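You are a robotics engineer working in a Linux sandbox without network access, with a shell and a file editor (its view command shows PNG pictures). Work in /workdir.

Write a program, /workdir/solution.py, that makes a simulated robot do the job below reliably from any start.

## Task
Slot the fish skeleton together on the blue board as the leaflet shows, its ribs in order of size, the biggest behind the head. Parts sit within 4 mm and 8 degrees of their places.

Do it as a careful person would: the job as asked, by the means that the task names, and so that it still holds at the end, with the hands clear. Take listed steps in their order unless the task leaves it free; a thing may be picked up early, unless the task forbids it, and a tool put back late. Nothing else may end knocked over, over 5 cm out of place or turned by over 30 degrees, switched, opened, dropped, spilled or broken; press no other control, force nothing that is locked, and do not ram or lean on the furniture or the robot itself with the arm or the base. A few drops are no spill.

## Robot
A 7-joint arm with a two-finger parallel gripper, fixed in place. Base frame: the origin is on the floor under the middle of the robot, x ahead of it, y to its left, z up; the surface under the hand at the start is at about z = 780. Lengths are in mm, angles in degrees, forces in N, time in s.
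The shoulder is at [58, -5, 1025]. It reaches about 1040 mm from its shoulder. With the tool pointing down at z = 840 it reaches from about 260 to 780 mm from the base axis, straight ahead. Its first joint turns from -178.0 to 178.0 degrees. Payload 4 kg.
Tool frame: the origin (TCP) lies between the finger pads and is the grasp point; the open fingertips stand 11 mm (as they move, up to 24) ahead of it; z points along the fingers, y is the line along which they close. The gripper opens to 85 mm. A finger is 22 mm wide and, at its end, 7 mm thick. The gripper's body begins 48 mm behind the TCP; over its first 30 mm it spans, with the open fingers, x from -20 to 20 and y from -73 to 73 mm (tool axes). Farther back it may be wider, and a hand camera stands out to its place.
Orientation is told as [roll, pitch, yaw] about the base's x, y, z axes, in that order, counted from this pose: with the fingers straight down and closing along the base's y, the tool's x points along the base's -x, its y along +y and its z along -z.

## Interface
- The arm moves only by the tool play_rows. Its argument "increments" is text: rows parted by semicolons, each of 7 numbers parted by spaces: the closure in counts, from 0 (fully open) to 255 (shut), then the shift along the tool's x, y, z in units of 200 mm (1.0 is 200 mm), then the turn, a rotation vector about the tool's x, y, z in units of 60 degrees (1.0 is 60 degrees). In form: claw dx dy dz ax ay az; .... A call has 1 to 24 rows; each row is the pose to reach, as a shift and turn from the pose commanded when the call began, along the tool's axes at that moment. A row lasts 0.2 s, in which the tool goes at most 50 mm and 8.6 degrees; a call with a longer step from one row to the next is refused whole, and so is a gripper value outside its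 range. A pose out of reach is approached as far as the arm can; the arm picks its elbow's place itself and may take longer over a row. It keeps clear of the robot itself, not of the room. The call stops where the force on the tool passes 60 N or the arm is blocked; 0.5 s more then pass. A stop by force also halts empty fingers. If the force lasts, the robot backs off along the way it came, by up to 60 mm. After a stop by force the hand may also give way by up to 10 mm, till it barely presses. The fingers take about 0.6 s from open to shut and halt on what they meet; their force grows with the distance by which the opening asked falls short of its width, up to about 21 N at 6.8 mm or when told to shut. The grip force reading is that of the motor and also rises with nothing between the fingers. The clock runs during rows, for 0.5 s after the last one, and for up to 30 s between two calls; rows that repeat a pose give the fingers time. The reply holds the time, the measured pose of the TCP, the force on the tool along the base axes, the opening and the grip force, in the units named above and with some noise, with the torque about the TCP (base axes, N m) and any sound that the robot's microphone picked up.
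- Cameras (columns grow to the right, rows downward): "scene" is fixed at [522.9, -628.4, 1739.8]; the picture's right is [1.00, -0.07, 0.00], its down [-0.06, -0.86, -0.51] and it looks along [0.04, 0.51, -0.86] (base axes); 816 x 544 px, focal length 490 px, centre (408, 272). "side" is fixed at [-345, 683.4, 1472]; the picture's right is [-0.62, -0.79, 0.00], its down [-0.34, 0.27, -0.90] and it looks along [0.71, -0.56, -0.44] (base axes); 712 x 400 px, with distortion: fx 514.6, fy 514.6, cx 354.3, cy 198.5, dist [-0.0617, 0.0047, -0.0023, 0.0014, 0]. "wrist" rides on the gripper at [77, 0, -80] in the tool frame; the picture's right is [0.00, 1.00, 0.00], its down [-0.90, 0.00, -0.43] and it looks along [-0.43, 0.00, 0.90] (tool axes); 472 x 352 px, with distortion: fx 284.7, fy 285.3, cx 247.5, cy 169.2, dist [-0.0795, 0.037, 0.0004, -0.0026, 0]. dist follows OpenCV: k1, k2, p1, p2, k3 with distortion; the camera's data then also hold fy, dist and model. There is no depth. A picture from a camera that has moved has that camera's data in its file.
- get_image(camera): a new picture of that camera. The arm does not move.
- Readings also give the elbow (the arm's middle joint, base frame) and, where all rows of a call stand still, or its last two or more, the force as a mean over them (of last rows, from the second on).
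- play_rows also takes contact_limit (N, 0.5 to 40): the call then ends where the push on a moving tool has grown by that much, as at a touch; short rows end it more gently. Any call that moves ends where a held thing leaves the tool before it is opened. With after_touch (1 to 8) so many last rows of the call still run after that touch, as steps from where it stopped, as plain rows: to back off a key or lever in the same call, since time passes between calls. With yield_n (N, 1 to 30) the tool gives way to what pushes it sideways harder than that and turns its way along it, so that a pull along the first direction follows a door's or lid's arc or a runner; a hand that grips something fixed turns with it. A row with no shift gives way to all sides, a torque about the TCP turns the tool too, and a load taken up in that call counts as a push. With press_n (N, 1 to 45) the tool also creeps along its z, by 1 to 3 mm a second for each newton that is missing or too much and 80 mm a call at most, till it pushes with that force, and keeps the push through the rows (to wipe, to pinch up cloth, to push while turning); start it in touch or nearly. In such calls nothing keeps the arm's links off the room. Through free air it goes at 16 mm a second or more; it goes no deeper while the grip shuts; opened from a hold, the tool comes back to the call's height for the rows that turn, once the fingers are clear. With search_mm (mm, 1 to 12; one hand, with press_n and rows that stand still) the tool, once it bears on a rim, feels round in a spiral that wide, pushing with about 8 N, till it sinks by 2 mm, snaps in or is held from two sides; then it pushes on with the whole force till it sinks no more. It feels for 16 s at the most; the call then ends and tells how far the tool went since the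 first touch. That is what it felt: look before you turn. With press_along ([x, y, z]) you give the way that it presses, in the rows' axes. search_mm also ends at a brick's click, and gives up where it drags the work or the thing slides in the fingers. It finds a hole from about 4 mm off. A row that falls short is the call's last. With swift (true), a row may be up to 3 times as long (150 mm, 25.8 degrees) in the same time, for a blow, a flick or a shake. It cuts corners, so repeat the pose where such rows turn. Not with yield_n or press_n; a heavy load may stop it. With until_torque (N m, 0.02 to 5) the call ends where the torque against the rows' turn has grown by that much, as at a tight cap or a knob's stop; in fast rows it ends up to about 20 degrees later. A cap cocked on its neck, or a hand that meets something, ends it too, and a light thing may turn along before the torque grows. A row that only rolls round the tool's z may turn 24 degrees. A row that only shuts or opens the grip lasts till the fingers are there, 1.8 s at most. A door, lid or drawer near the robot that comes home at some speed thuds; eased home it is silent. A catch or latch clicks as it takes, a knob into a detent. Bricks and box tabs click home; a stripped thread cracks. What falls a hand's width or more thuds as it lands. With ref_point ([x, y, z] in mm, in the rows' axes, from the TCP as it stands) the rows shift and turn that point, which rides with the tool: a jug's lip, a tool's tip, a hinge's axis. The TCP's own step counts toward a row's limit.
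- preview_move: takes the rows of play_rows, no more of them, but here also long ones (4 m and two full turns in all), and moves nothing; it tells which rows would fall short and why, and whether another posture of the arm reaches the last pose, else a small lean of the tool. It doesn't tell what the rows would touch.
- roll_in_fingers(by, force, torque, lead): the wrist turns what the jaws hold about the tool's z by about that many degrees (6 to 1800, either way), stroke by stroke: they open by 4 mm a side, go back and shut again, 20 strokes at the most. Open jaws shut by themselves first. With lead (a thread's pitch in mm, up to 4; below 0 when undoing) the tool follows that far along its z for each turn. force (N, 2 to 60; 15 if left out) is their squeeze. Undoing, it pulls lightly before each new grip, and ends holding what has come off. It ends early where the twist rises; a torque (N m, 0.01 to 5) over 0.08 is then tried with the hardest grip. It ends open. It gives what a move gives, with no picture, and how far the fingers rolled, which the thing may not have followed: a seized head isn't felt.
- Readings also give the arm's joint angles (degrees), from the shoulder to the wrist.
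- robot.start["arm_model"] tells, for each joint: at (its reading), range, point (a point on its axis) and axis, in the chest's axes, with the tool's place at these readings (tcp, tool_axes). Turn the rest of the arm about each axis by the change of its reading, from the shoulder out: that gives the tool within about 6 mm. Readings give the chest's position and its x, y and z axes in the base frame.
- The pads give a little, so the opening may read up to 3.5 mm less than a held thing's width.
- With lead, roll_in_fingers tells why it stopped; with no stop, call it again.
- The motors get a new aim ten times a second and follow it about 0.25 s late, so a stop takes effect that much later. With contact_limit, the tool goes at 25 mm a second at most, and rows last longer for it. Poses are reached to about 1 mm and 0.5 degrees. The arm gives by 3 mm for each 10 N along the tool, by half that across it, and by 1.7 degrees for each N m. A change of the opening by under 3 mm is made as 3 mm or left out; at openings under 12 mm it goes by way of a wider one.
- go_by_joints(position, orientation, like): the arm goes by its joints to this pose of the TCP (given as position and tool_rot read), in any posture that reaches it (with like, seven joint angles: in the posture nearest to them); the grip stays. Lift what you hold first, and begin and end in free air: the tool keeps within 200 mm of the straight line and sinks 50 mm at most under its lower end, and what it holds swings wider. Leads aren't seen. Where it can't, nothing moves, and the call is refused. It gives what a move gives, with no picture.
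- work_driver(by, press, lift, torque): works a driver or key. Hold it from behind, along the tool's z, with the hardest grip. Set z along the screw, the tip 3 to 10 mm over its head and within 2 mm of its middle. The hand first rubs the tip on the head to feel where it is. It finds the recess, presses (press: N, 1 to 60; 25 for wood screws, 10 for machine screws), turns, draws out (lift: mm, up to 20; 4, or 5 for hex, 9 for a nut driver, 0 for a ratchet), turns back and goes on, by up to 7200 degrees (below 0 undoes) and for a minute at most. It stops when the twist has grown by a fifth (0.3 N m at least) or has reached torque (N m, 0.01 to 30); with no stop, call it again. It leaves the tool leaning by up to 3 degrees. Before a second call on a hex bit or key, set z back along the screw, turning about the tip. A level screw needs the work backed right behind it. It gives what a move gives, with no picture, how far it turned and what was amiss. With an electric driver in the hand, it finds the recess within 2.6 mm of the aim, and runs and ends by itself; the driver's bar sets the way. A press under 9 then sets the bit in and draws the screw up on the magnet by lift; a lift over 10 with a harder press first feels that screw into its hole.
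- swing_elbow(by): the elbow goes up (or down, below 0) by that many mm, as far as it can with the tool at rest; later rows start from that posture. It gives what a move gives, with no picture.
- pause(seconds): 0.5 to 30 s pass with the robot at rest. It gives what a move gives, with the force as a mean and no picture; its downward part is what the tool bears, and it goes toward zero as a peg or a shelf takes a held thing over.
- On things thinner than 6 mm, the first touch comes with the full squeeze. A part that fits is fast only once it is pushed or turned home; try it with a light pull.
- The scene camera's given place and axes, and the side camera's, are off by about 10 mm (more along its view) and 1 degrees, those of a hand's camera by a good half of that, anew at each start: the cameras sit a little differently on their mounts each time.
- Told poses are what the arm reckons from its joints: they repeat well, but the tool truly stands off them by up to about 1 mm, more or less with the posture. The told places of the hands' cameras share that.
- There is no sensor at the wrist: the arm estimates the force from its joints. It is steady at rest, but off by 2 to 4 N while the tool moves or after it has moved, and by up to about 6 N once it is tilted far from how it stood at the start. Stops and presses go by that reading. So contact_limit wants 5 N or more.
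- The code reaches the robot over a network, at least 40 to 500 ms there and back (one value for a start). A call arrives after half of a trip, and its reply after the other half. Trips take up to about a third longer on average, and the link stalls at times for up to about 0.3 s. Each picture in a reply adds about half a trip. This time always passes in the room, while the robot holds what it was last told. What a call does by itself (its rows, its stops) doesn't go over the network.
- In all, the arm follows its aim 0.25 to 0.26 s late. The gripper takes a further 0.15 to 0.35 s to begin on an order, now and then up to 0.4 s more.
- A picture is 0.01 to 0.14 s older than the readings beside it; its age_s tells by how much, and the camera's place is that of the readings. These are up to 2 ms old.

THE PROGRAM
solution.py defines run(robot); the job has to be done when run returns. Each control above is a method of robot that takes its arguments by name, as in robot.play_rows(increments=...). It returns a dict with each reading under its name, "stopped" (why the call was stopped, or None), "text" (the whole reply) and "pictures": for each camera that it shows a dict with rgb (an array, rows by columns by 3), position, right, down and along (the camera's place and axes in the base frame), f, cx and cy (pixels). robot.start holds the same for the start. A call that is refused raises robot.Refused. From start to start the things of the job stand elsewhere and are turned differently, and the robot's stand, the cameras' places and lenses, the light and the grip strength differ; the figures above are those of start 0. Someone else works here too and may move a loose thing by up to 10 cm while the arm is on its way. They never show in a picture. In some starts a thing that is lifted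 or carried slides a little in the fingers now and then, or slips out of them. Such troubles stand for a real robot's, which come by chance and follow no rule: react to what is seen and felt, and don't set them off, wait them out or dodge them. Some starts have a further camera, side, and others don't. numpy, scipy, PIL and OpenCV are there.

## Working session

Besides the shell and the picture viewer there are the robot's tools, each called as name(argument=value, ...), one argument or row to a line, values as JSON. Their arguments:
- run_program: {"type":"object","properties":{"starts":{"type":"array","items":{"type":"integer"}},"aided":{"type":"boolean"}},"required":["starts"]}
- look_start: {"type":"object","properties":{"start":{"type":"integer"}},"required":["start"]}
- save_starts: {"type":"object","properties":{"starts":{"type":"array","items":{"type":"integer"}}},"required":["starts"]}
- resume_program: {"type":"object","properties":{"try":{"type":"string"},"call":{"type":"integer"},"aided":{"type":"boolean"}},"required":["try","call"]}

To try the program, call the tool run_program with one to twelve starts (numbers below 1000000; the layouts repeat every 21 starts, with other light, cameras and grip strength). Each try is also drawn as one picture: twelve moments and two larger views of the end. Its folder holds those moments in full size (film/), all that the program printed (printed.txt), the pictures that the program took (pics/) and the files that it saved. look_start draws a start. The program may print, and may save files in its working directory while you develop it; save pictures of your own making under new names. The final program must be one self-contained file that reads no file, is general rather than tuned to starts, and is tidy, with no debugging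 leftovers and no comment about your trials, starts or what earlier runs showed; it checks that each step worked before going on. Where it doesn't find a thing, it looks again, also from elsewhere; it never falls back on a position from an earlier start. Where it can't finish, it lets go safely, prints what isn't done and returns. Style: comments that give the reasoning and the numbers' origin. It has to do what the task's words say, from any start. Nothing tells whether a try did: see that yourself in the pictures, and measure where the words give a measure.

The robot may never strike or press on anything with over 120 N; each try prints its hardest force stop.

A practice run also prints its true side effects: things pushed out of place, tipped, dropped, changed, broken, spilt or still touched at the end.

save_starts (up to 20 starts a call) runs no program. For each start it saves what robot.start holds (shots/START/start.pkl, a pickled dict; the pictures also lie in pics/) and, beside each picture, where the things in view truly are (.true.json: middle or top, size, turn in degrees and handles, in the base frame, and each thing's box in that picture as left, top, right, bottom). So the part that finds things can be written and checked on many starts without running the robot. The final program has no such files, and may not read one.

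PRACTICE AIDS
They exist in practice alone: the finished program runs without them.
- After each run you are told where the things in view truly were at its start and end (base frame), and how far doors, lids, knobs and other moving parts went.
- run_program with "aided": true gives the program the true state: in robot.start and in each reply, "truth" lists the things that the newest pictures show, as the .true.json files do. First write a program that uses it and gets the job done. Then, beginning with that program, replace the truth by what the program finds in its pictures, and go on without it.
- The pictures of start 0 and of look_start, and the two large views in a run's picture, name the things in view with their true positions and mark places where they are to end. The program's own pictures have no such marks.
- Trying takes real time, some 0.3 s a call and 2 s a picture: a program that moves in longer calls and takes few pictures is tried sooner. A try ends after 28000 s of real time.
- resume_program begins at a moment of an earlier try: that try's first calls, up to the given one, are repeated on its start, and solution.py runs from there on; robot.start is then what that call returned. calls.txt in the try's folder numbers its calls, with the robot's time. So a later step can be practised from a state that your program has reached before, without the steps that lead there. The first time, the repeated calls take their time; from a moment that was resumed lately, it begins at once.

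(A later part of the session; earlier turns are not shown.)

run_program(
  starts=[55,63,64,65,66,67],
  aided=true,
)

```text
start 55: the program ran to its end; ended at 1017 s after 461 calls; force stops 0; side effects: none; picture: runs/023_start55/film.png
truly, at the start (base frame, mm): fish backbone middle [813.0, -120.0, 838.0], turned -103.0 degrees; fish rib middle [561.0, 396.0, 833.0], turned -81.0 degrees; fish rib middle [567.0, 358.0, 855.0], turned -81.0 degrees; fish rib middle [572.0, 320.0, 819.0], turned -81.0 degrees; fish rib middle [578.0, 283.0, 842.0], turned -81.0 degrees; fish rib middle [584.0, 245.0, 828.0], turned -81.0 degrees; forked prop middle [647.0, 378.0, 829.0], turned -81.0 degrees; plywood seaweed middle [660.0, 294.0, 821.0], turned -81.0 degrees; fish rib middle [561.0, -366.0, 846.0], turned -96.0 degrees; fish rib middle [557.0, -404.0, 823.0], turned -96.0 degrees; fish rib middle [554.0, -441.0, 851.0], turned -96.0 degrees; fish rib middle [550.0, -479.0, 837.0], turned -96.0 degrees; forked prop middle [642.0, -386.0, 829.0], turned -96.0 degrees; plywood seaweed middle [633.0, -470.0, 821.0], turned -96.0 degrees; blue display board middle [632.0, -50.0, 789.0], turned -90.0 degrees
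truly, at the end (base frame, mm): fish backbone middle [632.0, -46.0, 879.0], turned -90.0 degrees; fish rib middle [632.0, -80.0, 878.0], turned -90.0 degrees; fish rib middle [633.0, 55.0, 878.0], turned -91.0 degrees; fish rib middle [632.0, -161.0, 878.0], turned -90.0 degrees; fish rib middle [633.0, -26.0, 878.0], turned -90.0 degrees; fish rib middle [632.0, -107.0, 878.0], turned -90.0 degrees; forked prop middle [633.0, 107.0, 829.0], turned -90.0 degrees; plywood seaweed middle [684.0, 24.0, 821.0], turned -90.0 degrees; fish rib middle [633.0, 1.0, 878.0], turned -90.0 degrees; fish rib middle [632.0, -134.0, 878.0], turned -90.0 degrees; fish rib middle [633.0, 28.0, 878.0], turned -90.0 degrees; fish rib middle [633.0, -53.0, 878.0], turned -90.0 degrees; forked prop middle [632.0, -209.0, 829.0], turned -90.0 degrees; plywood seaweed middle [580.0, -126.0, 821.0], turned -90.0 degrees; blue display board middle [632.0, -51.0, 789.0], turned -90.0 degrees; grooved strip middle [814.0, -124.0, 789.0], turned -103.0 degrees
The skeleton is complete.

start 63: the program ran to its end; ended at 1057 s after 453 calls; force stops 0; side effects: none; picture: runs/023_start63/film.png
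truly, at the start (base frame, mm): fish backbone middle [733.0, -2.0, 838.0], turned -101.0 degrees; fish rib middle [535.0, 352.0, 833.0], turned -123.0 degrees; fish rib middle [514.0, 320.0, 855.0], turned -123.0 degrees; fish rib middle [493.0, 288.0, 819.0], turned -123.0 degrees; fish rib middle [472.0, 257.0, 842.0], turned -123.0 degrees; fish rib middle [451.0, 225.0, 828.0], turned -123.0 degrees; forked prop middle [586.0, 281.0, 829.0], turned -123.0 degrees; plywood seaweed middle [539.0, 210.0, 821.0], turned -123.0 degrees; fish rib middle [516.0, -410.0, 846.0], turned -72.0 degrees; fish rib middle [527.0, -446.0, 823.0], turned -72.0 degrees; fish rib middle [538.0, -482.0, 851.0], turned -72.0 degrees; fish rib middle [550.0, -519.0, 837.0], turned -72.0 degrees; forked prop middle [597.0, -397.0, 829.0], turned -72.0 degrees; plywood seaweed middle [623.0, -478.0, 821.0], turned -72.0 degrees; blue display board middle [582.0, -100.0, 789.0], turned -90.0 degrees; grooved strip middle [732.0, -6.0, 789.0], turned -101.0 degrees
truly, at the end (base frame, mm): fish backbone middle [582.0, -96.0, 879.0], turned -90.0 degrees; fish rib middle [582.0, -129.0, 878.0], turned -90.0 degrees; fish rib middle [582.0, 6.0, 878.0], turned -90.0 degrees; fish rib middle [582.0, -210.0, 878.0], turned -90.0 degrees; fish rib middle [582.0, -75.0, 878.0], turned -90.0 degrees; fish rib middle [582.0, -156.0, 878.0], turned -90.0 degrees; forked prop middle [582.0, 58.0, 829.0], turned -90.0 degrees; plywood seaweed middle [530.0, -175.0, 821.0], turned 90.0 degrees; fish rib middle [582.0, -48.0, 878.0], turned -90.0 degrees; fish rib middle [582.0, -183.0, 878.0], turned -90.0 degrees; fish rib middle [582.0, -21.0, 878.0], turned -90.0 degrees; fish rib middle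 [582.0, -102.0, 878.0], turned -90.0 degrees; forked prop middle [582.0, -258.0, 829.0], turned -90.0 degrees; plywood seaweed middle [634.0, -26.0, 821.0], turned -90.0 degrees; blue display board middle [582.0, -101.0, 789.0], turned -90.0 degrees; grooved strip middle [732.0, -6.0, 789.0], turned -101.0 degrees
The skeleton is complete.

start 64: the program ran to its end; ended at 1424 s after 590 calls; force stops 0; side effects: none; picture: runs/023_start64/film.png
truly, at the start (base frame, mm): fish backbone middle [772.0, -115.0, 838.0], turned -86.0 degrees; fish rib middle [474.0, 337.0, 833.0], turned -86.0 degrees; fish rib middle [477.0, 299.0, 855.0], turned -86.0 degrees; fish rib middle [480.0, 261.0, 819.0], turned -86.0 degrees; fish rib middle [483.0, 223.0, 842.0], turned -86.0 degrees; fish rib middle [486.0, 185.0, 828.0], turned -86.0 degrees; forked prop middle [559.0, 312.0, 829.0], turned -86.0 degrees; plywood seaweed middle [565.0, 227.0, 821.0], turned -86.0 degrees; fish rib middle [474.0, -432.0, 846.0], turned -65.0 degrees; fish rib middle [490.0, -466.0, 823.0], turned -65.0 degrees; fish rib middle [506.0, -500.0, 851.0], turned -65.0 degrees; fish rib middle [522.0, -535.0, 837.0], turned -65.0 degrees; forked prop middle [553.0, -408.0, 829.0], turned -65.0 degrees; plywood seaweed middle [589.0, -485.0, 821.0], turned -65.0 degrees; slotted block middle [527.0, -470.0, 789.0], turned -65.0 degrees
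truly, at the end (base frame, mm): fish backbone middle [582.0, -96.0, 879.0], turned -90.0 degrees; fish rib middle [582.0, -130.0, 878.0], turned -90.0 degrees; fish rib middle [582.0, 6.0, 878.0], turned -86.0 degrees; fish rib middle [582.0, -210.0, 878.0], turned -90.0 degrees; fish rib middle [583.0, -76.0, 878.0], turned -90.0 degrees; fish rib middle [583.0, -157.0, 878.0], turned -90.0 degrees; forked prop middle [582.0, 58.0, 829.0], turned -90.0 degrees; plywood seaweed middle [530.0, -176.0, 821.0], turned 90.0 degrees; fish rib middle [583.0, -49.0, 878.0], turned -90.0 degrees; fish rib middle [583.0, -183.0, 878.0], turned -90.0 degrees; fish rib middle [583.0, -22.0, 878.0], turned -90.0 degrees; fish rib middle [583.0, -103.0, 878.0], turned -90.0 degrees; forked prop middle [582.0, -258.0, 829.0], turned 90.0 degrees; plywood seaweed middle [634.0, -26.0, 821.0], turned 90.0 degrees; blue display board middle [582.0, -101.0, 789.0], turned -90.0 degrees; grooved strip middle [772.0, -119.0, 789.0], turned -86.0 degrees
The skeleton is complete.

start 65: the program ran to its end; ended at 1426 s after 606 calls; force stops 0; side effects: none; picture: runs/023_start65/film.png
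truly, at the start (base frame, mm): fish backbone middle [843.0, 16.0, 838.0], turned -86.0 degrees; fish rib middle [561.0, 394.0, 833.0], turned -64.0 degrees; fish rib middle [577.0, 360.0, 855.0], turned -64.0 degrees; fish rib middle [594.0, 326.0, 819.0], turned -64.0 degrees; fish rib middle [611.0, 292.0, 842.0], turned -64.0 degrees; fish rib middle [628.0, 258.0, 828.0], turned -64.0 degrees; forked prop middle [648.0, 403.0, 829.0], turned -64.0 degrees; plywood seaweed middle [685.0, 326.0, 821.0], turned -64.0 degrees; fish rib middle [513.0, -337.0, 846.0], turned -54.0 degrees; fish rib middle [535.0, -368.0, 823.0], turned -54.0 degrees; fish rib middle [557.0, -399.0, 851.0], turned -54.0 degrees; fish rib middle [579.0, -429.0, 837.0], turned -54.0 degrees; forked prop middle [586.0, -299.0, 829.0], turned -54.0 degrees; plywood seaweed middle [636.0, -368.0, 821.0], turned -54.0 degrees; slotted block middle [572.0, -364.0, 789.0], turned -54.0 degrees
truly, at the end (base frame, mm): fish backbone middle [683.0, 4.0, 879.0], turned -90.0 degrees; fish rib middle [683.0, -30.0, 878.0], turned -90.0 degrees; fish rib middle [683.0, 105.0, 878.0], turned -90.0 degrees; fish rib middle [682.0, -111.0, 878.0], turned -90.0 degrees; fish rib middle [683.0, 24.0, 878.0], turned -90.0 degrees; fish rib middle [683.0, -57.0, 878.0], turned -90.0 degrees; forked prop middle [683.0, 157.0, 829.0], turned 90.0 degrees; plywood seaweed middle [630.0, -75.0, 821.0], turned 90.0 degrees; fish rib middle [683.0, 51.0, 878.0], turned -90.0 degrees; fish rib middle [683.0, -84.0, 878.0], turned -90.0 degrees; fish rib middle [683.0, 78.0, 878.0], turned -90.0 degrees; fish rib middle [683.0, -3.0, 878.0], turned -90.0 degrees; forked prop middle [682.0, -159.0, 829.0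], turned -90.0 degrees; plywood seaweed middle [735.0, 74.0, 821.0], turned 90.0 degrees; blue display board middle [682.0, -1.0, 789.0], turned -90.0 degrees; grooved strip middle [847.0, 12.0, 789.0], turned -85.0 degrees
The skeleton is complete.

start 66: the program ran to its end; ended at 962 s after 458 calls; force stops 0; side effects: none; picture: runs/023_start66/film.png
truly, at the start (base frame, mm): fish backbone middle [811.0, 29.0, 838.0], turned -96.0 degrees; fish rib middle [602.0, 350.0, 833.0], turned -103.0 degrees; fish rib middle [593.0, 313.0, 855.0], turned -103.0 degrees; fish rib middle [584.0, 276.0, 819.0], turned -103.0 degrees; fish rib middle [575.0, 239.0, 842.0], turned -103.0 degrees; fish rib middle [567.0, 202.0, 828.0], turned -103.0 degrees; forked prop middle [675.0, 301.0, 829.0], turned -103.0 degrees; plywood seaweed middle [655.0, 218.0, 821.0], turned -103.0 degrees; fish rib middle [599.0, -324.0, 846.0], turned -106.0 degrees; fish rib middle [589.0, -360.0, 823.0], turned -106.0 degrees; fish rib middle [578.0, -397.0, 851.0], turned -106.0 degrees; fish rib middle [568.0, -433.0, 837.0], turned -106.0 degrees; forked prop middle [675.0, -357.0, 829.0], turned -106.0 degrees; plywood seaweed middle [652.0, -439.0, 821.0], turned -106.0 degrees; slotted block middle [615.0, 269.0, 789.0], turned -103.0 degrees
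truly, at the end (base frame, mm): fish backbone middle [633.0, -45.0, 879.0], turned -90.0 degrees; fish rib middle [633.0, -79.0, 878.0], turned -89.0 degrees; fish rib middle [633.0, 56.0, 878.0], turned -90.0 degrees; fish rib middle [633.0, -160.0, 878.0], turned -90.0 degrees; fish rib middle [633.0, -25.0, 878.0], turned 90.0 degrees; fish rib middle [633.0, -106.0, 878.0], turned -90.0 degrees; forked prop middle [632.0, 108.0, 829.0], turned -90.0 degrees; plywood seaweed middle [580.0, -125.0, 821.0], turned 90.0 degrees; fish rib middle [633.0, 2.0, 878.0], turned -90.0 degrees; fish rib middle [633.0, -133.0, 878.0], turned -90.0 degrees; fish rib middle [633.0, 29.0, 878.0], turned 90.0 degrees; fish rib middle [633.0, -52.0, 878.0], turned -90.0 degrees; forked prop middle [633.0, -208.0, 829.0], turned -90.0 degrees; plywood seaweed middle [684.0, 25.0, 821.0], turned 90.0 degrees; blue display board middle [632.0, -50.0, 789.0], turned -90.0 degrees; grooved strip middle [812.0, 24.0, 789.0], turned -96.0 degrees
The skeleton is complete.

start 67: the program ran to its end; ended at 1135 s after 492 calls; force stops 0; side effects: none; picture: runs/023_start67/film.png
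truly, at the start (base frame, mm): fish backbone middle [756.0, -36.0, 838.0], turned -86.0 degrees; fish rib middle [584.0, 422.0, 833.0], turned -101.0 degrees; fish rib middle [577.0, 384.0, 855.0], turned -101.0 degrees; fish rib middle [569.0, 347.0, 819.0], turned -101.0 degrees; fish rib middle [562.0, 310.0, 842.0], turned -101.0 degrees; fish rib middle [554.0, 273.0, 828.0], turned -101.0 degrees; forked prop middle [659.0, 375.0, 829.0], turned -101.0 degrees; plywood seaweed middle [642.0, 292.0, 821.0], turned -101.0 degrees; fish rib middle [596.0, -314.0, 846.0], turned -87.0 degrees; fish rib middle [598.0, -352.0, 823.0], turned -87.0 degrees; fish rib middle [600.0, -390.0, 851.0], turned -87.0 degrees; fish rib middle [602.0, -428.0, 837.0], turned -87.0 degrees; forked prop middle [679.0, -322.0, 829.0], turned -87.0 degrees; plywood seaweed middle [683.0, -407.0, 821.0], turned -87.0 degrees; blue display board middle [582.0, 0.0, 789.0], turned -90.0 degrees; slotted block middle [601.0, 341.0, 789.0], turned -101.0 degrees
truly, at the end (base frame, mm): fish backbone middle [582.0, 4.0, 879.0], turned -90.0 degrees; fish rib middle [582.0, -29.0, 878.0], turned -90.0 degrees; fish rib middle [582.0, 106.0, 878.0], turned -90.0 degrees; fish rib middle [582.0, -110.0, 878.0], turned -90.0 degrees; fish rib middle [582.0, 25.0, 878.0], turned -90.0 degrees; fish rib middle [582.0, -56.0, 878.0], turned -90.0 degrees; forked prop middle [582.0, 158.0, 829.0], turned -90.0 degrees; plywood seaweed middle [530.0, -76.0, 821.0], turned 90.0 degrees; fish rib middle [582.0, 52.0, 878.0], turned -90.0 degrees; fish rib middle [582.0, -83.0, 878.0], turned -90.0 degrees; fish rib middle [582.0, 79.0, 878.0], turned -90.0 degrees; fish rib middle [582.0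, -2.0, 878.0], turned -90.0 degrees; forked prop middle [582.0, -158.0, 829.0], turned -90.0 degrees; plywood seaweed middle [634.0, 75.0, 821.0], turned 90.0 degrees; blue display board middle [582.0, 0.0, 789.0], turned -90.0 degrees; grooved strip middle [756.0, -40.0, 789.0], turned -86.0 degrees
The skeleton is complete.
```

View /workdir/runs/023_start64/film.png

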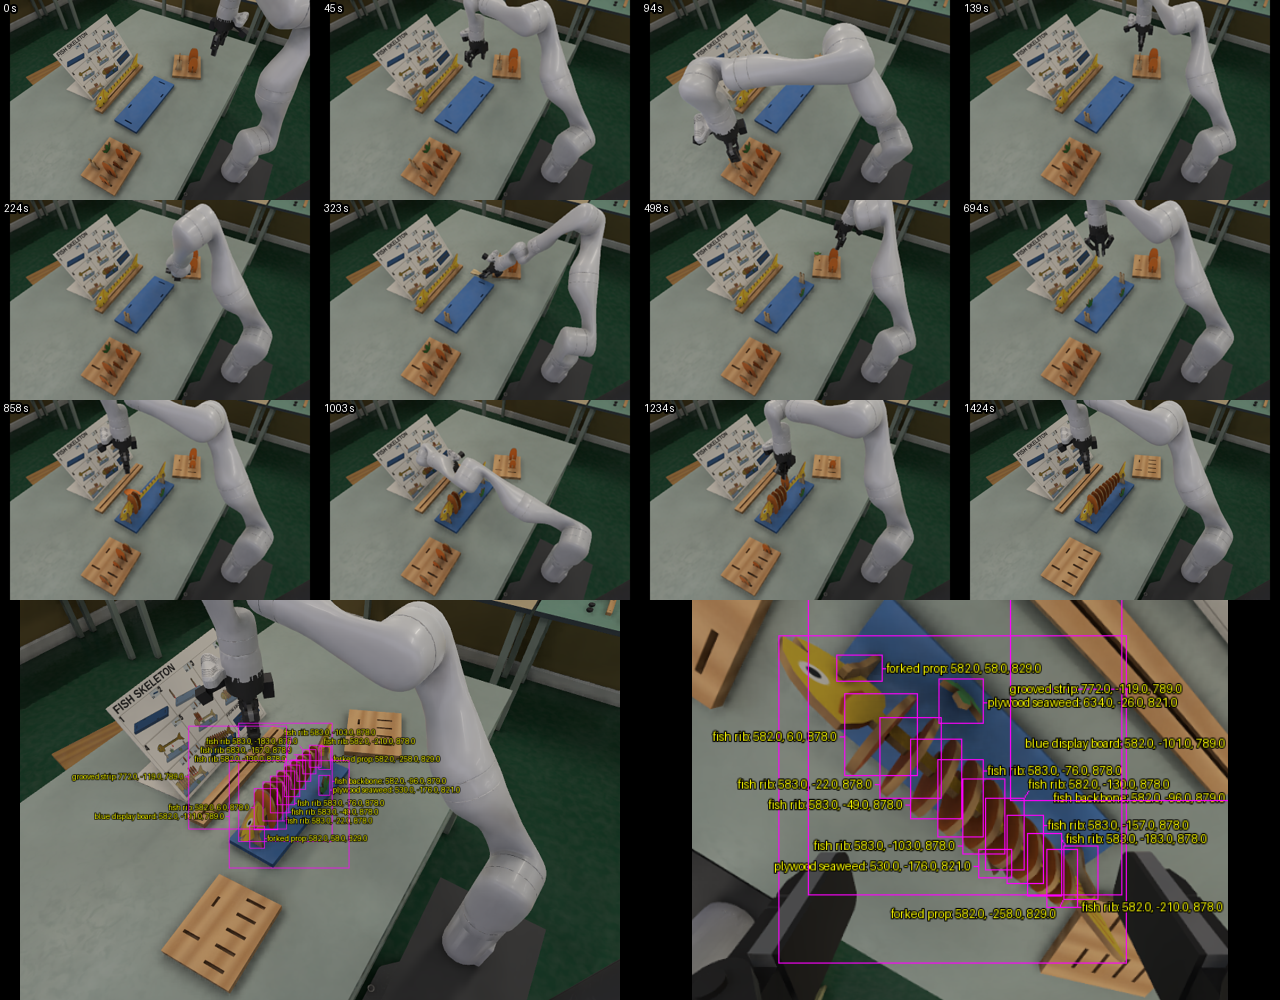

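```bash
cd /workdir && cat src/20_kit.py && for s in 55 63 64 65 66 67; do echo == $s; grep -E "TROUBLE|INJECTED|real time|Trace" runs/023_start$s/notes.txt | cut -c1-150; done
```

```text
# ---------------------------------------------------------------- the kit
# All sizes were measured on the parts in close-up pictures. A base's frame lies in the middle
# of its top, x along it; a part's frame lies in the middle of its foot, x across its face.

PLY = 6.0           # thickness of every part
SLOT = 6.6          # width of every slot
BASE_HEIGHT = 18.0  # of the board, the blocks and the strip
SLOT_DEPTH = 13.0   # of the slots in them
TABLE_Z = 780.0     # from the robot's description
BASE_Z = TABLE_Z + BASE_HEIGHT


def base_plate(size, slots, colour):
    return Plate([box(0, 0, *size)] + slots, BASE_HEIGHT, colour, colour, flat(z=-BASE_HEIGHT / 2))


def part_plate(outline, colour):
    return Plate([outline], PLY, colour, WOOD, pose(turn=(90, 0, 0)))


def rib_plate(height, width):
    """An oval (a superellipse of power 2.4) with two flat feet, slotted up to its middle."""
    angles = np.radians(np.arange(-75, 76, 15))
    side = zip(width / 2 * np.cos(angles) ** (2 / 2.4),
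               height / 2 * (1 + np.sign(angles) * np.abs(np.sin(angles)) ** (2 / 2.4)))
    side = [(x, z) for x, z in side if x > 12 or z > height / 2]
    slot = [(SLOT / 2, height / 2), (SLOT / 2, 4), (SLOT / 2 + 2.5, 0), (10.8, 0)]
    return part_plate(mirrored(slot + side + [(0, height)]), ORANGE)


PROP = part_plate(mirrored([(18.5, 0), (20, 1.5), (20, 21), (13, 52), (14.3, 84), (11.5, 89),
                            (5.8, 89), (3.3, 85), (3.3, 68)]), WOOD)
WEED = part_plate(mirrored([(10.5, 0), (12, 1.5), (12, 18), (22, 34), (24, 56), (6, 33),
                            (8, 55), (0, 72)]), GREEN)
RIBS = [rib_plate(140 - 9 * k, 58 - 3 * k) for k in range(9)]
BOARD_SLOTS = np.array([(-158, 0, 0), (158, 0, 0), (-75, 52, 0), (75, -52, 0)], float)
BOARD = base_plate((370, 136), [box(x, y, SLOT, 41) for x, y, _ in BOARD_SLOTS[:2]]
                   + [box(x, y, 25, SLOT) for x, y, _ in BOARD_SLOTS[2:]], BLUE)
FORK_Z = 68.0                               # the bottom of a prop's fork over its foot
NOTCH_Z = 27.0                              # the top of a notch over the backbone's foot
NOTCH_X = 158.0                             # the backbone's notches and the board's end slots
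RIB_X = -106.0 + 27.0 * np.arange(9)        # the backbone's slots, from the head back
SPINE_Z = 52.0                              # the backbone's middle line over its foot
BAR = 14.0                                  # half the height of its bar


def spine_plate():
    half = SLOT / 2
    top = [(x + dx, z) for x in RIB_X[::-1] for dx, z in (
        (half + 1.5, 14), (half, 11.5), (half, 0), (-half, 0), (-half, 11.5), (-half - 1.5, 14))]
    head = [(-118, 14), (-120, 30), (-128, 54), (-150, 50), (-174, 38.5), (-190, 24.5),
            (-202.5, 5), (-184.5, -3), (-201.5, -12.5), (-190, -28), (-176, -39), (-163, -45.2),
            (-NOTCH_X - half, -42.5), (-NOTCH_X - half, -25), (-NOTCH_X + half, -25),
            (-NOTCH_X + half, -47.5), (-153.2, -50), (-140, -52), (-127.5, -52), (-120, -31),
            (-118, -14)]
    tail = [(124, -14), (153.2, -34.8), (NOTCH_X - half, -32.5), (NOTCH_X - half, -25),
            (NOTCH_X + half, -25), (NOTCH_X + half, -37.5), (162.8, -40), (182, -52), (194.6, -52),
            (176.5, 0), (194.6, 52), (182, 52), (124, 14)]
    return part_plate([(x, z + SPINE_Z) for x, z in top + head + tail], YELLOW)


SPINE = spine_plate()
STRIP = base_plate((410, 50), [box(0, 0, 390, SLOT)], WOOD)


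def block_plate(count):
    ribs = [box(38 * (k - (count - 1) / 2), -32, SLOT, 47.6) for k in range(count)]
    return base_plate((200, 170), ribs + [box(-45, 50, SLOT, 41), box(40, 50, 25, SLOT)], WOOD)

== 55
   [84] INJECTED ['seaweed', 'travel', 0.4]
[84 181s] TROUBLE it slipped out of the fingers
   [222] INJECTED ['rib 1', 'travel', 0.33]
[222 494s] TROUBLE it slipped out of the fingers
real time 1110 s, cpu 68 s
== 63
   [129] INJECTED ['backbone', 'down', 0.12]
[129 287s] TROUBLE it slipped out of the fingers
   [388] INJECTED ['rib 8', 'travel', 0.24]
[388 912s] TROUBLE it slipped out of the fingers
real time 1171 s, cpu 83 s
== 64
[65 152s] TROUBLE it slipped out of the fingers
[126 298s] TROUBLE the prop didn't go home
[199 483s] TROUBLE it slipped out of the fingers
   [353] INJECTED ['rib 3', 'down', 0.24]
[353 844s] TROUBLE it slipped out of the fingers
   [452] INJECTED ['rib 4', 'travel', 0.66]
[452 1111s] TROUBLE it slipped out of the fingers
real time 1522 s, cpu 93 s
== 65
   [45] INJECTED ['prop', 'travel', 0.96]
[45 109s] TROUBLE it slipped out of the fingers
[105 250s] TROUBLE the prop didn't go home
[162 396s] TROUBLE the prop didn't go home
[218 535s] TROUBLE the prop didn't go home
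[274 677s] TROUBLE the prop didn't go home
   [396] INJECTED ['backbone', 'travel', 0.81]
[396 966s] TROUBLE it slipped out of the fingers
real time 1540 s, cpu 78 s
== 66
[29 64s] TROUBLE the block of 4 ribs didn't fit where it was seen
   [204] INJECTED ['rib 2', 'travel', 0.78]
[204 412s] TROUBLE it slipped out of the fingers
   [302] INJECTED ['rib 4', 'travel', 0.32]
[302 642s] TROUBLE it slipped out of the fingers
real time 1067 s, cpu 67 s
== 67
[110 234s] TROUBLE it slipped out of the fingers
   [196] INJECTED ['rib 3', 'travel', 0.2]
[196 412s] TROUBLE it slipped out of the fingers
   [274] INJECTED ['rib 4', 'travel', 0.19]
[274 607s] TROUBLE it slipped out of the fingers
real time 1291 s, cpu 88 s
```

```bash
cd /workdir && grep -vE "follow |seen |not found|TEXT" runs/023_start65/notes.txt | cut -c1-170 | awk '/INJECTED/{c++} c==1' | head -150
```

```text
   [45] INJECTED ['prop', 'travel', 0.96]
   [45] TRUTH LEFT forked prop at [682.  96. 801.] yaw -96.0 tilt 90 [798.0, 804.0]
[45 109s] TROUBLE it slipped out of the fingers
[64 147s] still there prop 0.27
[64 147s] FOUND prop [680.07 102.28 805.11] [681.74  96.24 801.07] [-0.01 -1.    0.01] [-0.03  0.01  1.  ] 0.96 (0.94, 0.93, 0.96, 0.94, 0.93, 0.94)
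[64 147s] grip prop edges [ 0.   -0.74 -0.67] [ 0.   -0.67  0.74] 0 (31.33, 3.49, board)
[70 173s] bed True False -2
[72 176s] gripped 29.60 28.31 (-0.20, -0.80, 5.10)
   [73] TRUTH HELD forked prop [-15.68  -0.89  42.28] at [683.  97. 825.] yaw 111.0 tilt 90
[84 208s] entered 0.00 11.44 (-2.30, 0.20, 2.20) True
[86 214s] gauged -0.86
[88 218s] entered 0 12.50 (-0.80, -1.00, 4.70) True
[90 222s] entered 0.70 12.40 (-0.20, -1.10, 3.10) True
[92 226s] entered -0.70 12.60 (-0.50, 0.30, 2.80) True
[94 230s] entered 1.40 12.40 (-2.30, -0.30, 3.20) True
[96 233s] entered -1.40 12.10 (0.00, 0.00, 1.40) True
   [98] TRUTH IN HAND forked prop [-15.68  -0.89  42.28] -> [-15.32  -0.44  39.83] yaw -88.0 tilt 3
[98 237s] entered 0.30 12.30 (0.70, -0.10, 3.50) True
[100 241s] entered -0.30 12.00 (0.50, -1.90, 2.70) True
[102 244s] entered 2.10 12.50 (0.10, -1.50, 3.40) True
[104 248s] entered -2.10 12.10 (-0.10, 0.10, 2.20) True
[105 250s] TROUBLE the prop didn't go home
[106 251s] lay down [ 710.16 -237.06  804.61] [-0.17 -0.65 -0.74]
   [107] TRUTH IN HAND forked prop [-15.32  -0.44  39.83] -> [-17.79   0.62  38.98] yaw -39.0 tilt 91
   [112] TRUTH LEFT forked prop at [ 700. -276.  783.] yaw 61.0 tilt 90 [780.0, 786.0]
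[124 304s] still there prop 0.98
[124 304s] FOUND prop [ 700.16 -275.87  783.19] [0.25 0.97 0.02] [-0.03 -0.01  1.  ] 0.98
[124 304s] grip prop edges [ 0.   -0.62 -0.79] [ 0.    0.79 -0.62] 0 (29.39, 3.41, board)
[130 328s] bed True False -2
[132 330s] gripped 29.60 28.31 (-1.10, 0.20, 0.60)
   [133] TRUTH HELD forked prop [11.35 -0.37 44.45] at [ 700. -276.  808.] yaw 41.0 tilt 90
   [135] TRUTH IN HAND forked prop [11.35 -0.37 44.45] -> [ 8.86  0.14 44.79] yaw -88.0 tilt 8
[141 356s] entered 0.00 11.55 (-0.60, -0.50, 1.50) True
[143 362s] gauged -1.75
[145 366s] entered 0 13.20 (-1.70, 1.70, 2.50) True
[147 370s] entered 0.70 13.10 (-1.10, 1.20, 2.30) True
[149 373s] entered -0.70 13.00 (0.40, -0.20, 0.90) True
[151 377s] entered 1.40 12.90 (1.10, 0.50, 1.80) True
[153 380s] entered -1.40 12.90 (0.30, 1.80, 1.40) True
[155 384s] entered 0.30 12.80 (-2.10, 0.20, 1.20) True
[157 388s] entered -0.30 13.20 (-3.30, 0.40, 2.20) True
[159 391s] entered 2.10 12.80 (-1.00, 1.40, 2.50) True
[161 395s] entered -2.10 13.00 (-1.10, -0.60, 2.20) True
[162 396s] TROUBLE the prop didn't go home
[163 398s] lay down [550.01 110.98 807.23] [ 0.    0.74 -0.67]
   [167] TRUTH IN HAND forked prop [ 8.86  0.14 44.79] -> [11.25  0.05 43.38] yaw -45.0 tilt 90
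   [168] TRUTH LEFT forked prop at [550. 151. 783.] yaw -103.0 tilt 90 [780.0, 786.0]
[181 449s] still there prop 0.89
[181 449s] FOUND prop [549.97 151.86 782.65] [ 0.01 -1.    0.01] [-0.02  0.    1.  ] 0.89
[181 449s] grip prop edges [ 0.   -0.62 -0.79] [ 0.    0.79 -0.62] 0 (31.00, 3.41, board)
[186 468s] bed True True -0.35
[188 470s] gripped 29.60 28.31 (-1.50, -0.10, 1.30)
   [189] TRUTH HELD forked prop [ 9.8   0.84 46.01] at [551. 152. 808.] yaw -44.0 tilt 90
[197 495s] entered 0.00 12.01 (-0.90, 1.40, 3.80) True
[199 501s] gauged -0.59
[201 504s] entered 0 12.60 (-0.10, -1.20, 2.00) True
[203 508s] entered 0.70 12.60 (0.00, -1.30, 2.90) True
[205 512s] entered -0.70 12.80 (-0.20, -0.30, 2.00) True
[207 515s] entered 1.40 12.50 (-2.20, 0.00, 3.70) True
[209 519s] entered -1.40 13.10 (-1.70, 0.60, 3.40) True
[211 522s] entered 0.30 12.40 (0.20, 0.60, 2.30) True
[213 526s] entered -0.30 12.70 (-1.10, 0.20, 2.20) True
[215 530s] entered 2.10 12.90 (0.20, -0.10, 2.50) True
[217 533s] entered -2.10 13.00 (-0.90, -0.10, 2.10) True
[218 535s] TROUBLE the prop didn't go home
[219 537s] lay down [553.26  96.75 809.24] [-0.52  0.53 -0.67]
   [224] TRUTH IN HAND forked prop [ 9.8   0.84 46.01] -> [11.55  0.62 43.79] yaw -125.0 tilt 90
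   [225] TRUTH LEFT forked prop at [525. 125. 783.] yaw -59.0 tilt 90 [780.0, 786.0]
[238 594s] still there prop 0.94
[238 594s] FOUND prop [524.08 125.77 782.83] [ 0.7  -0.72  0.01] [-0.02  0.    1.  ] 0.94
[238 594s] grip prop edges [ 0.   -0.74 -0.67] [ 0.    0.67 -0.74] 0 (31.58, 3.41, board)
[243 612s] bed True True -0.48
[245 614s] gripped 29.60 28.31 (-2.60, -1.00, 2.10)
   [246] TRUTH HELD forked prop [14.2  -0.19 42.3 ] at [524. 125. 808.] yaw -82.0 tilt 90
[253 636s] entered 0.00 10.56 (-0.80, 1.20, 2.60) True
[255 642s] gauged -1.14
[257 645s] entered 0 11.40 (0.20, -1.40, 1.70) True
[259 649s] entered 0.70 12.40 (1.60, -1.70, 1.10) True
   [261] TRUTH IN HAND forked prop [14.2  -0.19 42.3 ] -> [13.14  0.1  40.16] yaw -88.0 tilt 2
[261 653s] entered -0.70 12.00 (-1.30, -1.40, 2.10) True
[263 657s] entered 1.40 12.10 (-0.20, -0.80, 1.90) True
[265 660s] entered -1.40 12.20 (0.50, 0.90, 2.50) True
[267 664s] entered 0.30 12.00 (0.10, 0.00, 1.20) True
[269 668s] entered -0.30 12.30 (0.10, -0.70, 2.50) True
[271 672s] entered 2.10 12.50 (-1.60, -1.00, 2.80) True
[273 676s] entered -2.10 11.90 (-1.10, -0.40, 1.20) True
[274 677s] TROUBLE the prop didn't go home
[275 679s] lay down [ 655.91 -216.94  804.89] [ 0.33 -0.58 -0.74]
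   [276] TRUTH IN HAND forked prop [13.14  0.1  40.16] -> [16.14  0.86 40.12] yaw -129.0 tilt 92
   [281] TRUTH LEFT forked prop at [ 676. -250.  783.] yaw 107.0 tilt 90 [780.0, 786.0]
[293 727s] still there prop 0.94
[293 727s] FOUND prop [ 676.49 -250.32  782.56] [-0.51  0.86  0.01] [-0.01 -0.01  1.  ] 0.94
[293 727s] grip prop edges [ 0.   -0.74 -0.67] [ 0.   -0.67  0.74] 0 (29.22, 3.41, board)
[298 742s] bed True False -2
[300 745s] gripped 29.60 28.31 (-0.20, 1.00, 0.70)
   [301] TRUTH HELD forked prop [-15.74   0.27  41.36] at [ 677. -250.  808.] yaw 50.0 tilt 90
   [302] TRUTH IN HAND forked prop [-15.74   0.27  41.36] -> [-13.    -0.42  41.78] yaw 92.0 tilt 0
[311 776s] entered 0.00 11.78 (-0.60, -0.60, 3.20) True
[313 782s] gauged -1.52
[315 786s] entered 0 13.10 (-1.90, 0.00, 1.10) True
[317 789s] entered 0.70 7.10 (0.20, -1.50, 2.40) False
[318 791s] pushed 0.10 (-0.70, -0.90, 4.60) False
   [319] TRUTH LEFT forked prop at [683. 158. 830.] yaw 90.0 tilt 0 [785.0, 874.0]
[325 806s] PART prop
[325 806s] grip prop faces [ 0. -0. -1.] [1. 0. 0.] 0.00 (2.55, 8.00, board)
[331 820s] gripped 6.10 6.00 (-1.50, 0.50, 1.90)
   [332] TRUTH HELD forked prop [-0.09  0.59 37.9 ] at [ 587. -299.  855.] yaw -54.0 tilt 0
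[339 836s] entered 0.00 6.98 (0.00, -0.50, 0.40) False
[340 838s] pushed 0.08 (-1.20, -0.30, 5.50) False
   [341] TRUTH LEFT forked prop at [ 682. -157.  830.] yaw -90.0 tilt 1 [785.0, 874.0]
[344 844s] PART seaweed
[344 844s] grip seaweed faces [ 0.  0. -1.] [-1.  0.  0.] 0.00 (4.31, 8.00, board)
[351 862s] gripped 6.10 6.00 (-1.60, 0.80, 2.40)
   [352] TRUTH HELD plywood seaweed [ 0.08 -0.33 30.7 ] at [685. 326. 846.] yaw -64.0 tilt 0
[360 885s] entered 0.00 6.68 (-1.30, -0.40, 1.80) False
[361 886s] pushed 0.08 (-1.30, -0.40, 4.80) False
   [362] TRUTH LEFT plywood seaweed at [630. -75. 821.] yaw 90.0 tilt 0 [785.0, 857.0]
[365 893s] PART seaweed
[365 893s] grip seaweed faces [ 0. -0. -1.] [1. 0. 0.] 0.00 (5.60, 7.48, board)
[371 907s] gripped 6.10 6.00 (0.00, -0.60, 1.20)
   [372] TRUTH HELD plywood seaweed [-0.4   0.24 29.1 ] at [ 636. -368.  847.] yaw -54.0 tilt 0
[380 929s] entered 0.00 5.98 (-2.40, 0.60, 1.60) False
   [381] TRUTH MOVED forked prop [ 682. -157.  830.] -90.0 -> [ 682. -159.  830.] -90.0 tilt 0
[381 930s] pushed -0.02 (-1.50, 1.90, 6.50) False
   [382] TRUTH LEFT plywood seaweed at [735.  74. 821.] yaw 90.0 tilt 0 [785.0, 857.0]
[386 941s] PART backbone
[388 945s] grip backbone faces [ 0. -0. -1.] [1. 0. 0.] 11.50 (19.45, 8.00, board)
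   [394] TRUTH MOVED fish backbone [843.  16. 838.] -86.0 -> [842.  15. 841.] -86.0 tilt 12
   [394] TRUTH MOVED grooved strip [843.  11. 789.] -86.0 -> [853.  12. 792.] -86.0 tilt 7
[394 961s] gripped 6.10 6.00 (-0.30, -0.50, 3.90)
   [395] TRUTH HELD fish backbone [ 7.12 -0.31  5.69] at [835.  15. 864.] yaw -86.0 tilt 12
   [395] TRUTH MOVED grooved strip [853.  12. 792.] -86.0 -> [847.  12. 789.] -85.0 tilt 0
```

```bash
cd /workdir && cat src/58_plan.py
```

```text
# ---------------------------------------------------------------- choosing grips

BACK = 36.0     # the fingers come in and leave along their length over this distance
ROOM = 3.0      # the least gap between the hand and other things


class Grip:
    """A way to hold a part: the tool's pose in the part's frame and the width between the pads.

    `pivot` is the pads' middle for a grip by the faces, and None for one by the edges.
    `on_bed` tells that the fingertips go down to what the part lies on.
    """

    def __init__(self, tool, width, cost, pivot=None, on_bed=False):
        self.tool, self.width, self.cost, self.pivot, self.on_bed = tool, width, cost, pivot, on_bed
        self.by_faces = pivot is not None
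        self.opening = width + 10


def face_grip(point, along, beyond, cost):
    """The grips whose pads meet at a point of the part and go `beyond` it, leaning within its plane."""
    return [Grip(pose(point, (0, along, 0)) @ flat(yaw=flip) @ DOWN @ pose((0, 0, beyond - TIP)), PLY, cost, point)
            for flip in (0, 180)]


@lru_cache(maxsize=None)
def face_grips(plate, loose):
    """Grips by the faces: at the top with any lean, and for a fallen part anywhere and from any side."""
    height = plate.high[1]
    # A deep grip outlasts a slide, but on a rib the fingertips stay 2.5 mm over the backbone's bar,
    # and the linkages over its neighbour.
    half = min(14, (height / 2 - BAR - 2.5) / 2)
    x, z, beyond = {SPINE: (RIB_X[3] + 13.5, SPINE_Z, 16), PROP: (0, 74, 15), WEED: (0, 57, 15)}.get(
        plate, (0, height - half, half))
    grips = [grip for along in range(-50, 51, 2)
             for grip in face_grip((x, 0, z), along, beyond, abs(along) / (3 if plate is SPINE else 6))]
    if loose:
        itself = Obstacles([Part("", plate, None, np.eye(4))])
        points, _ = plate.grid(14)
        # Further from its middle, the part's weight would turn it between the pads.
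        arm = length(points - plate.middle)
        usable = (plate.beside(points[:, [0, 2]]) < -3) & (arm < (30 if plate is SPINE else 60))
        grips += [grip for point, cost in zip(points[usable], 10 + arm[usable] / 10) for along in range(0, 360, 15)
                  for grip in face_grip(point, along, 8, cost)
                  if itself.gap(hand_bodies(grip.tool, PLY)[4:], 12) >= 12]
    return grips


def fingertips(lean, opening):
    """The tool's pose, leaning about y, whose fingertips stand on the origin with most of their overlap there."""
    turned = pose(turn=(0, lean, 0)) @ DOWN
    corner = apply(turned, (PAD * np.sign(lean), 0, tip_at(opening)))
    slope = np.tan(np.radians(abs(lean)))
    # The middle of a finger's cross-section 4 mm over its lowest corner.
    middle = np.sign(lean) * (4 * slope - min(4 / slope, 2 * PAD * np.cos(np.arctan(slope)))) / 2 if lean else 0
    return pose(-corner - [middle, 0, 0]) @ turned


def edge_holds(plate):
    """Where two edges are parallel or nearly so: (middle, width, turn of the fingers, cost), best first."""
    if plate is SPINE:
        return [((x, 0, SPINE_Z), 2 * BAR, 0, abs(x + 12) / 20) for x in RIB_X[[3, 2, 4]] + 13.5]
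    heights = {PROP: (76, 12), WEED: (50, 10)}.get(plate, plate.high[1] * np.array([0.5, 0.62, 0.38]))
    return [((0, 0, z), 2 * plate.border[np.abs(plate.border[:, 2] - z) < 7, 0].max(), 90, 2.0 * (k > 0))
            for k, z in enumerate(heights)]


@lru_cache(maxsize=None)
def edge_grips(plate, loose):
    """Grips by the edges where the fingers have room to pass the part; they may lean across it without twisting it."""
    holds = [] if plate is SPINE else edge_holds(plate)[:3 if loose else 1]
    itself = Obstacles([Part("", plate, None, np.eye(4))])
    grips = []
    for point, width, _, cost in holds:
        for lean in range(-180, 180, 10) if loose else range(-30, 31):
            for beyond, yaw in product((12, 4), (90, -90)):
                tool = pose(point, (lean, 0, 0)) @ flat(yaw=yaw) @ DOWN @ pose((0, 0, beyond - tip_at(width)))
                if itself.gap(hand_bodies(tool, width + 10)[2:], ROOM) >= ROOM:
                    grips.append(Grip(tool, width, cost + min(abs(lean), 40) / 20 + (12 - beyond) / 2))
    return grips


@lru_cache(maxsize=None)
def bed_grips(plate):
    """Grips by the edges of a part that lies on a face, with the fingertips 0.8 mm over its bed.

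    Those that lean towards the part's top let the hand stand it up by leaning the other way.
    """
    grips = []
    for point, width, yaw, cost in edge_holds(plate):
        for side in (1, -1):
            # The frame in which the part lies flat with that side up; the fingers close along y.
            bed = pose(point, (-90 * side, 0, 0)) @ flat(z=0.8 - PLY / 2, yaw=yaw)
            grips += [Grip(bed @ fingertips(lean, width) @ flat(yaw=flip), width, cost + abs(lean) / 20, on_bed=True)
                      for lean in (0, 25, -25, 42, -42, 52, -52) for flip in (0, 180)]
    return grips


class Obstacles:
    """The table, the bases and some parts, for telling how near other bodies come to them."""

    def __init__(self, parts, bases=()):
        self.bases = bases
        points = [np.zeros((0, 3))] + [apply(thing.place, thing.plate.border) for thing in [*parts, *bases]]
        for part in parts:
            inner, outside = part.plate.grid(7)
            points.append(apply(part.place, inner[outside == 0]))
        self.points = np.vstack(points)

    def gap(self, bodies, enough=8.0):
        """The least distance to any of the bodies, if it is under `enough`."""
        def nearest(plate, place, points):
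            points = apply(inverse(place @ plate.frame), points)
            near = ((points > plate.low - enough) & (points < plate.high + enough)).all(1)
            return plate.distance(points[near]).min() if near.any() else enough

        for plate, place in bodies:
            border = apply(place, plate.border)
            near = ((self.points > border.min(0) - enough) & (self.points < border.max(0) + enough)).all(1)
            enough = min(enough, nearest(plate, place, self.points[near]))
            low = border[border[:, 2] < BASE_Z + enough]
            if len(low) and self.bases:
                enough = min(enough, low[:, 2].min() - TABLE_Z, *(nearest(b.plate, b.place, low) for b in self.bases))
        return enough

    def room(self, tools, opening):
        """The hand's least gap in the poses. The pads may come within 0.4 mm, as they must at a table."""
        room = 8.0
        for tool in tools:
            hand = hand_bodies(tool, opening)
            room = self.gap(hand[2:], min(room, self.gap(hand[:2], room) + ROOM - 0.4))
            if room < ROOM:
                break
        return room

    def cover(self, plate, place):
        """Whether something is right over a part, so that it can't be lifted."""
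        back = inverse(place @ plate.frame)
        points, up = apply(back, self.points), back[:3, 2]
        if abs(up[2]) < 0.2:
            return False
        height = points[:, 2] / up[2]
        under = (points - height[:, None] * up)[height > 6 + 5 / abs(up[2])]
        # 2 mm of doubt, or the backbone would seem to cover a rib that sits astride it.
        return (plate.beside(under[plate.inside(under)]) < -2).sum() > 3


def way_in(tool):
    """Poses of the hand as it comes down from above and then in along its fingers, last first."""
    return ([tool @ pose((0, 0, -back)) for back in np.linspace(0, BACK, 4)]
            + [raised(tool @ pose((0, 0, -BACK)), height) for height in (25, 55, 90, 130)])


def way_up(tool):
    return [raised(tool, height) for height in (0, 15, 35, 60, 90, 130)]


class Planner:
    """Chooses how to take a part and where to bring it, given the scene as it is now.

    A part goes to its seat if one grip can do that; else to a spare slot, where it can be taken
    anew from above; else to a free spot of the table, turned so that it can be stood up.
    Costs count in degrees of lean, roughly.
    """

    SPARE, TABLE_SPOT = 30.0, 60.0

    def __init__(self, scene, part, due, random=None):
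        self.scene, self.arm, self.part, self.due = scene, scene.arm, part, due
        self.random = random        # shuffles the costs, so that what has failed isn't just repeated
        others = scene.standing_parts(but=part)
        self.obstacles = Obstacles(others, scene.bases)
        self.in_the_way = Obstacles([other for other in others if not scene.is_placed(other)
                                     or other.plate is part.plate])

    def jitter(self):
        return 0.0 if self.random is None else self.random.uniform(0, 4)

    def seats(self):
        """Where the part may go: (cost, base, seat, how deep it slides in)."""
        scene, part = self.scene, self.part
        seats, depth = scene.final_seats(part)
        options = [(length(apply(scene.board.place, seat[:3, 3]) - part.middle) / 100, scene.board, seat, depth)
                   for seat in seats if self.due]
        if part.base in scene.bases:
            return options
        if part.plate is SPINE:
            # With its other face up it can only be brought in the wrong way round, to be turned then.
            return options + [(self.SPARE, scene.board, flat(yaw=180) @ seats[0], depth)] * self.due
        for base in scene.blocks + [scene.strip]:
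            for slot in base.slots:
                top = base.place @ slot @ pose((0, 0, part.plate.high[1])) @ DOWN
                far = max(self.arm.overreach(raised(top, SLOT_DEPTH)), 0)
                options += [(self.SPARE + far / 3, base, slot @ flat(yaw=flip), SLOT_DEPTH) for flip in (0, 180)]
        return options

    def target(self, grip, held, limit=np.inf):
        """The cheapest seat for the part when the tool has the pose `held` on it, or None."""
        options = []
        for cost, base, seat, depth in self.seats():
            tool = base.place @ seat @ held
            cost += max(self.arm.strain(tool), self.arm.strain(raised(tool, depth + 14))) / 100
            # A camera that hangs low under a leaning hand sees little of where the part goes.
            cost += max(-tool[2, 0], 0) * 10 * grip.by_faces + self.jitter()
            if cost < limit and (tool[2, 2] < -0.55 or self.part.plate is SPINE):
                options.append((cost, base, seat, depth))
        best = None
        for cost, base, seat, depth in sorted(options, key=lambda option: option[0]):
            place = base.place @ seat
            if cost < limit and self.in_the_way.gap([(self.part.plate, m) for m in way_up(place)[:3]]) > 2:
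                room = min(self.obstacles.room(way_in(place @ held), self.release(grip)),
                           self.obstacles.room(way_up(place @ held), grip.width))
                if room >= ROOM and cost + 6 - min(room, 6) < limit:
                    limit = cost + 6 - min(room, 6)
                    best = limit, base, seat, depth
        return best

    @staticmethod
    def release(grip):
        """The opening that lets go: a rib's neighbour leaves the fingers no more than 13.5 mm."""
        return 13.5 if grip.by_faces else grip.opening

    def cross_lean(self, grip):
        """The least lean across the part with which the arm gets to a grip: (degrees, tool's pose)."""
        for across in sorted(np.arange(-16, 16.1, 0.5), key=abs) if grip.by_faces else [0]:
            tool = self.part.place @ turned_about(grip.pivot if across else UP, (across, 0, 0)) @ grip.tool
            if max(self.arm.strain(tool), self.arm.strain(raised(tool, SLOT_DEPTH))) < np.inf:
                return across, tool
        return None, None

    def pick(self):
        """The best grip: (grip, lean across the part, opening on the way in), or None."""
        part, options = self.part, []
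        loose = part.base is self.scene.table
        if loose and self.obstacles.cover(part.plate, part.place):
            return None
        grips = face_grips(part.plate, loose) + edge_grips(part.plate, loose) + bed_grips(part.plate) * loose
        for grip in (grip for grip in grips if (part.place @ grip.tool)[2, 2] < -0.4):
            across, tool = self.cross_lean(grip)
            if across is not None and tool[2, 2] < -0.5:
                # Beyond a slot's play of 2.6 degrees the part jams and tilts its base as it is
                # lifted. The empty strip doesn't mind, but a block tips its ribs out.
                jam = max(abs(across) - 2.5, 0) * (20 if part.base in self.scene.blocks else 0.5)
                cost = grip.cost + abs(across) + jam + self.arm.strain(tool) / 100 + 10 * (not grip.by_faces) + 6 * grip.on_bed
                options.append((cost + 4 * (1 + tool[2, 2]) + self.jitter(), grip, across, tool))
        best, limit = None, np.inf
        for cost, grip, across, tool in sorted(options, key=lambda option: option[0]):
            if cost >= limit:
                break
            opening = grip.opening + 30 * np.tan(np.radians(abs(across)))
            room = self.obstacles.room(way_in(tool), opening + 3 * loose)
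            if room >= ROOM:
                room = min(room, self.obstacles.room([tool] + way_up(self.swung(grip, across, tool))[1:], grip.width))
            if room >= ROOM:
                cost += 2 * max(6 - room, 0)
                target = self.target(grip, grip.tool, limit - cost)
                cost += target[0] if target else self.TABLE_SPOT if loose else np.inf
                if cost < limit:
                    best, limit = (grip, across, opening), cost
                    why = cost, room, target and target[1].name  #dev
        if best:
            note("grip", part.name, "faces" if best[0].by_faces else "edges", best[0].tool[:3, 2], best[0].tool[:3, 0], best[1], why)
        return best

    def swung(self, grip, across, tool):
        """Where the tool should go as the part leaves its slot: taken aslant, it swings about its foot."""
        if not across:
            return tool
        foot = apply(self.part.place, turned_about(grip.pivot, (across, 0, 0))[:3, 3])
        return flat(*0.7 * (self.part.place[:3, 3] - foot)[:2]) @ tool

    def free_spot(self, grip, held):
        """The tool's pose that lays the held part flat on free table, if it can so that it can be stood up."""
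        scene, arm, plate = self.scene, self.arm, self.part.plate
        # The face that the hand is on comes up.
        side = 1 if held[1, 2] < 0 else -1
        lying = pose(turn=(90 * side, 0, 0)) @ pose(-plate.middle)
        # The hand can lean by 48 degrees at the table; the part falls through the rest as it is let go.
        lean = heading_and_lean(lying @ held)[1]
        tilt = pose(turn=lean * min(48 / max(length(lean), 1) - 1, 0)) @ lying
        # Fingertips that reach past the part meet the table before it does.
        tilt = raised(tilt, -min(apply(place, body.border)[:, 2].min()
                                 for body, place in [(plate, tilt)] + hand_bodies(tilt @ held, grip.width)))
        onward = [again for again in sorted(bed_grips(plate), key=lambda again: again.cost)
                  if (lying @ again.tool)[2, 2] < 0 and self.target(again, again.tool)]
        spots = np.mgrid[-300:800:25, -800:800:25, TABLE_Z:TABLE_Z + 1].reshape(3, -1).T
        spots = spots[(length(spots[:, :2] - arm.shoulder[:2]) < 700) & (scene.table.plate.beside(spots) < -60)]
        spots = sorted((spot for spot in spots if self.obstacles.gap([(BEDDING, flat(*spot))], 4) >= 4),
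                       key=lambda spot: length(spot - arm.tool[:3, 3]) + 20 * self.jitter())

        def is_free(at):
            place = at @ lying
            return (scene.table.plate.beside(apply(place, plate.border[::8])).max() < -20
                    and self.obstacles.gap([(plate, raised(place, 25))], 21) > 20
                    and self.obstacles.gap([(plate, raised(place, 12))], 9) > 8.9)

        def can_hold(tool, opening, limit):
            return (max(arm.strain(tool), arm.strain(raised(tool, 25))) < limit
                    and self.obstacles.room(way_in(raised(tool, 3)), opening) > 4)

        for choices in (onward[:4], None):
            for spot, yaw in product(spots, sorted(range(0, 360, 15), key=lambda _: self.jitter())):
                at = flat(*spot, yaw)
                # The next grip gets some margin, as the part never lands just where it should.
                if (arm.strain(at @ tilt @ held) < 150 and is_free(at) and can_hold(at @ tilt @ held, grip.opening, 150)
                        and (choices is None or any(can_hold(raised(at @ lying @ again.tool, PLY / 2),
                                                             again.opening + 10, 130) for again in choices))):
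                    return at @ tilt @ held
        raise Trouble("there is no free spot on the table for the %s" % self.part.name)

    def lies_free(self, place):
        """Whether the part could be taken by its edges, once it has sunk flat under this pose."""
        plate = self.part.plate
        level = self.scene.lying(plate, place)
        if self.obstacles.cover(plate, level) or self.obstacles.gap([(plate, raised(level, 6))], 6) < 5.5:
            return False
        tools = [(grip, level @ grip.tool) for grip in bed_grips(plate) if grip.cost < 0.1]
        return any(tool[2, 2] < -0.9 and self.arm.strain(raised(tool, SLOT_DEPTH)) < np.inf
                   and self.obstacles.room(way_in(raised(tool, 4)), grip.opening + 14) > 6 for grip, tool in tools)

    def drag(self):
        """How to slide a part that can't be taken into the open: (pose of the shut fingers on it, shift)."""
        plate, place = self.part.plate, self.part.place
        inner, outside = plate.grid(12)
        # Pressed higher up than a base's edge, the part would push over what it leans on.
        points = apply(place, inner)
        low = points[:, 2] - self.scene.floor(points) < BASE_HEIGHT + PLY
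        inner = inner[(outside == 0) & low & (abs(place[2, 1]) > 0.6)]
        touches = []
        for point in inner[np.argsort(length(inner - plate.middle))][:12]:
            on_top = apply(place, point) + UP * PLY / 2 / abs(place[2, 1])
            for lean in (0, 25, -25, 45, -45, 58, -58):
                for yaw in range(0, 360, 30):
                    tool = flat(*on_top, yaw) @ fingertips(lean, 0)
                    cost = length(point - plate.middle) / 3 + abs(lean) / 5 + self.arm.strain(tool) / 100
                    if cost < np.inf:
                        touches.append((cost + self.jitter(), tool))
        touches = (tool for _, tool in sorted(touches, key=lambda touch: touch[0])
                   if self.obstacles.room(way_in(tool), 0) > 4)
        # Where the part gets free, sliding in each direction for as long as nothing is in its way.
        start, shifts = self.obstacles.gap([(plate, raised(place, 4))], 2), []
        for yaw in range(0, 360, 20):
            for distance in range(15, 241, 15):
                shift = flat(*apply(flat(yaw=yaw), (distance, 0, 0)))
                if (self.obstacles.gap([(plate, raised(shift @ place, 4))], 2) < min(start, 2) * 0.7
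                        or not self.scene.table.plate.inside(apply(shift @ place, plate.border)).all()):
                    break
                if self.lies_free(shift @ place):
                    shifts.append((distance + 10 * self.jitter(), shift[:3, 3] * (1 + 10 / distance)))
                    break
        for tool in islice(touches, 25):
            for _, shift in sorted(shifts, key=lambda each: each[0]):
                way = [pose(shift * share) @ tool for share in np.linspace(0, 1, 8)]
                if self.arm.strain(way[-1]) < np.inf and self.obstacles.room(way + way_in(way[-1]), 0) >= ROOM:
                    note("drag", self.part.name, tool[:3, 3], tool[:3, 2], shift, len(shifts))
                    return tool, shift
        note("no drag", len(shifts))
        return None


BEDDING = Plate([box(0, 0, 70, 70)], 20, OTHER, OTHER, flat(z=15))     # the least that a lying part needs
```

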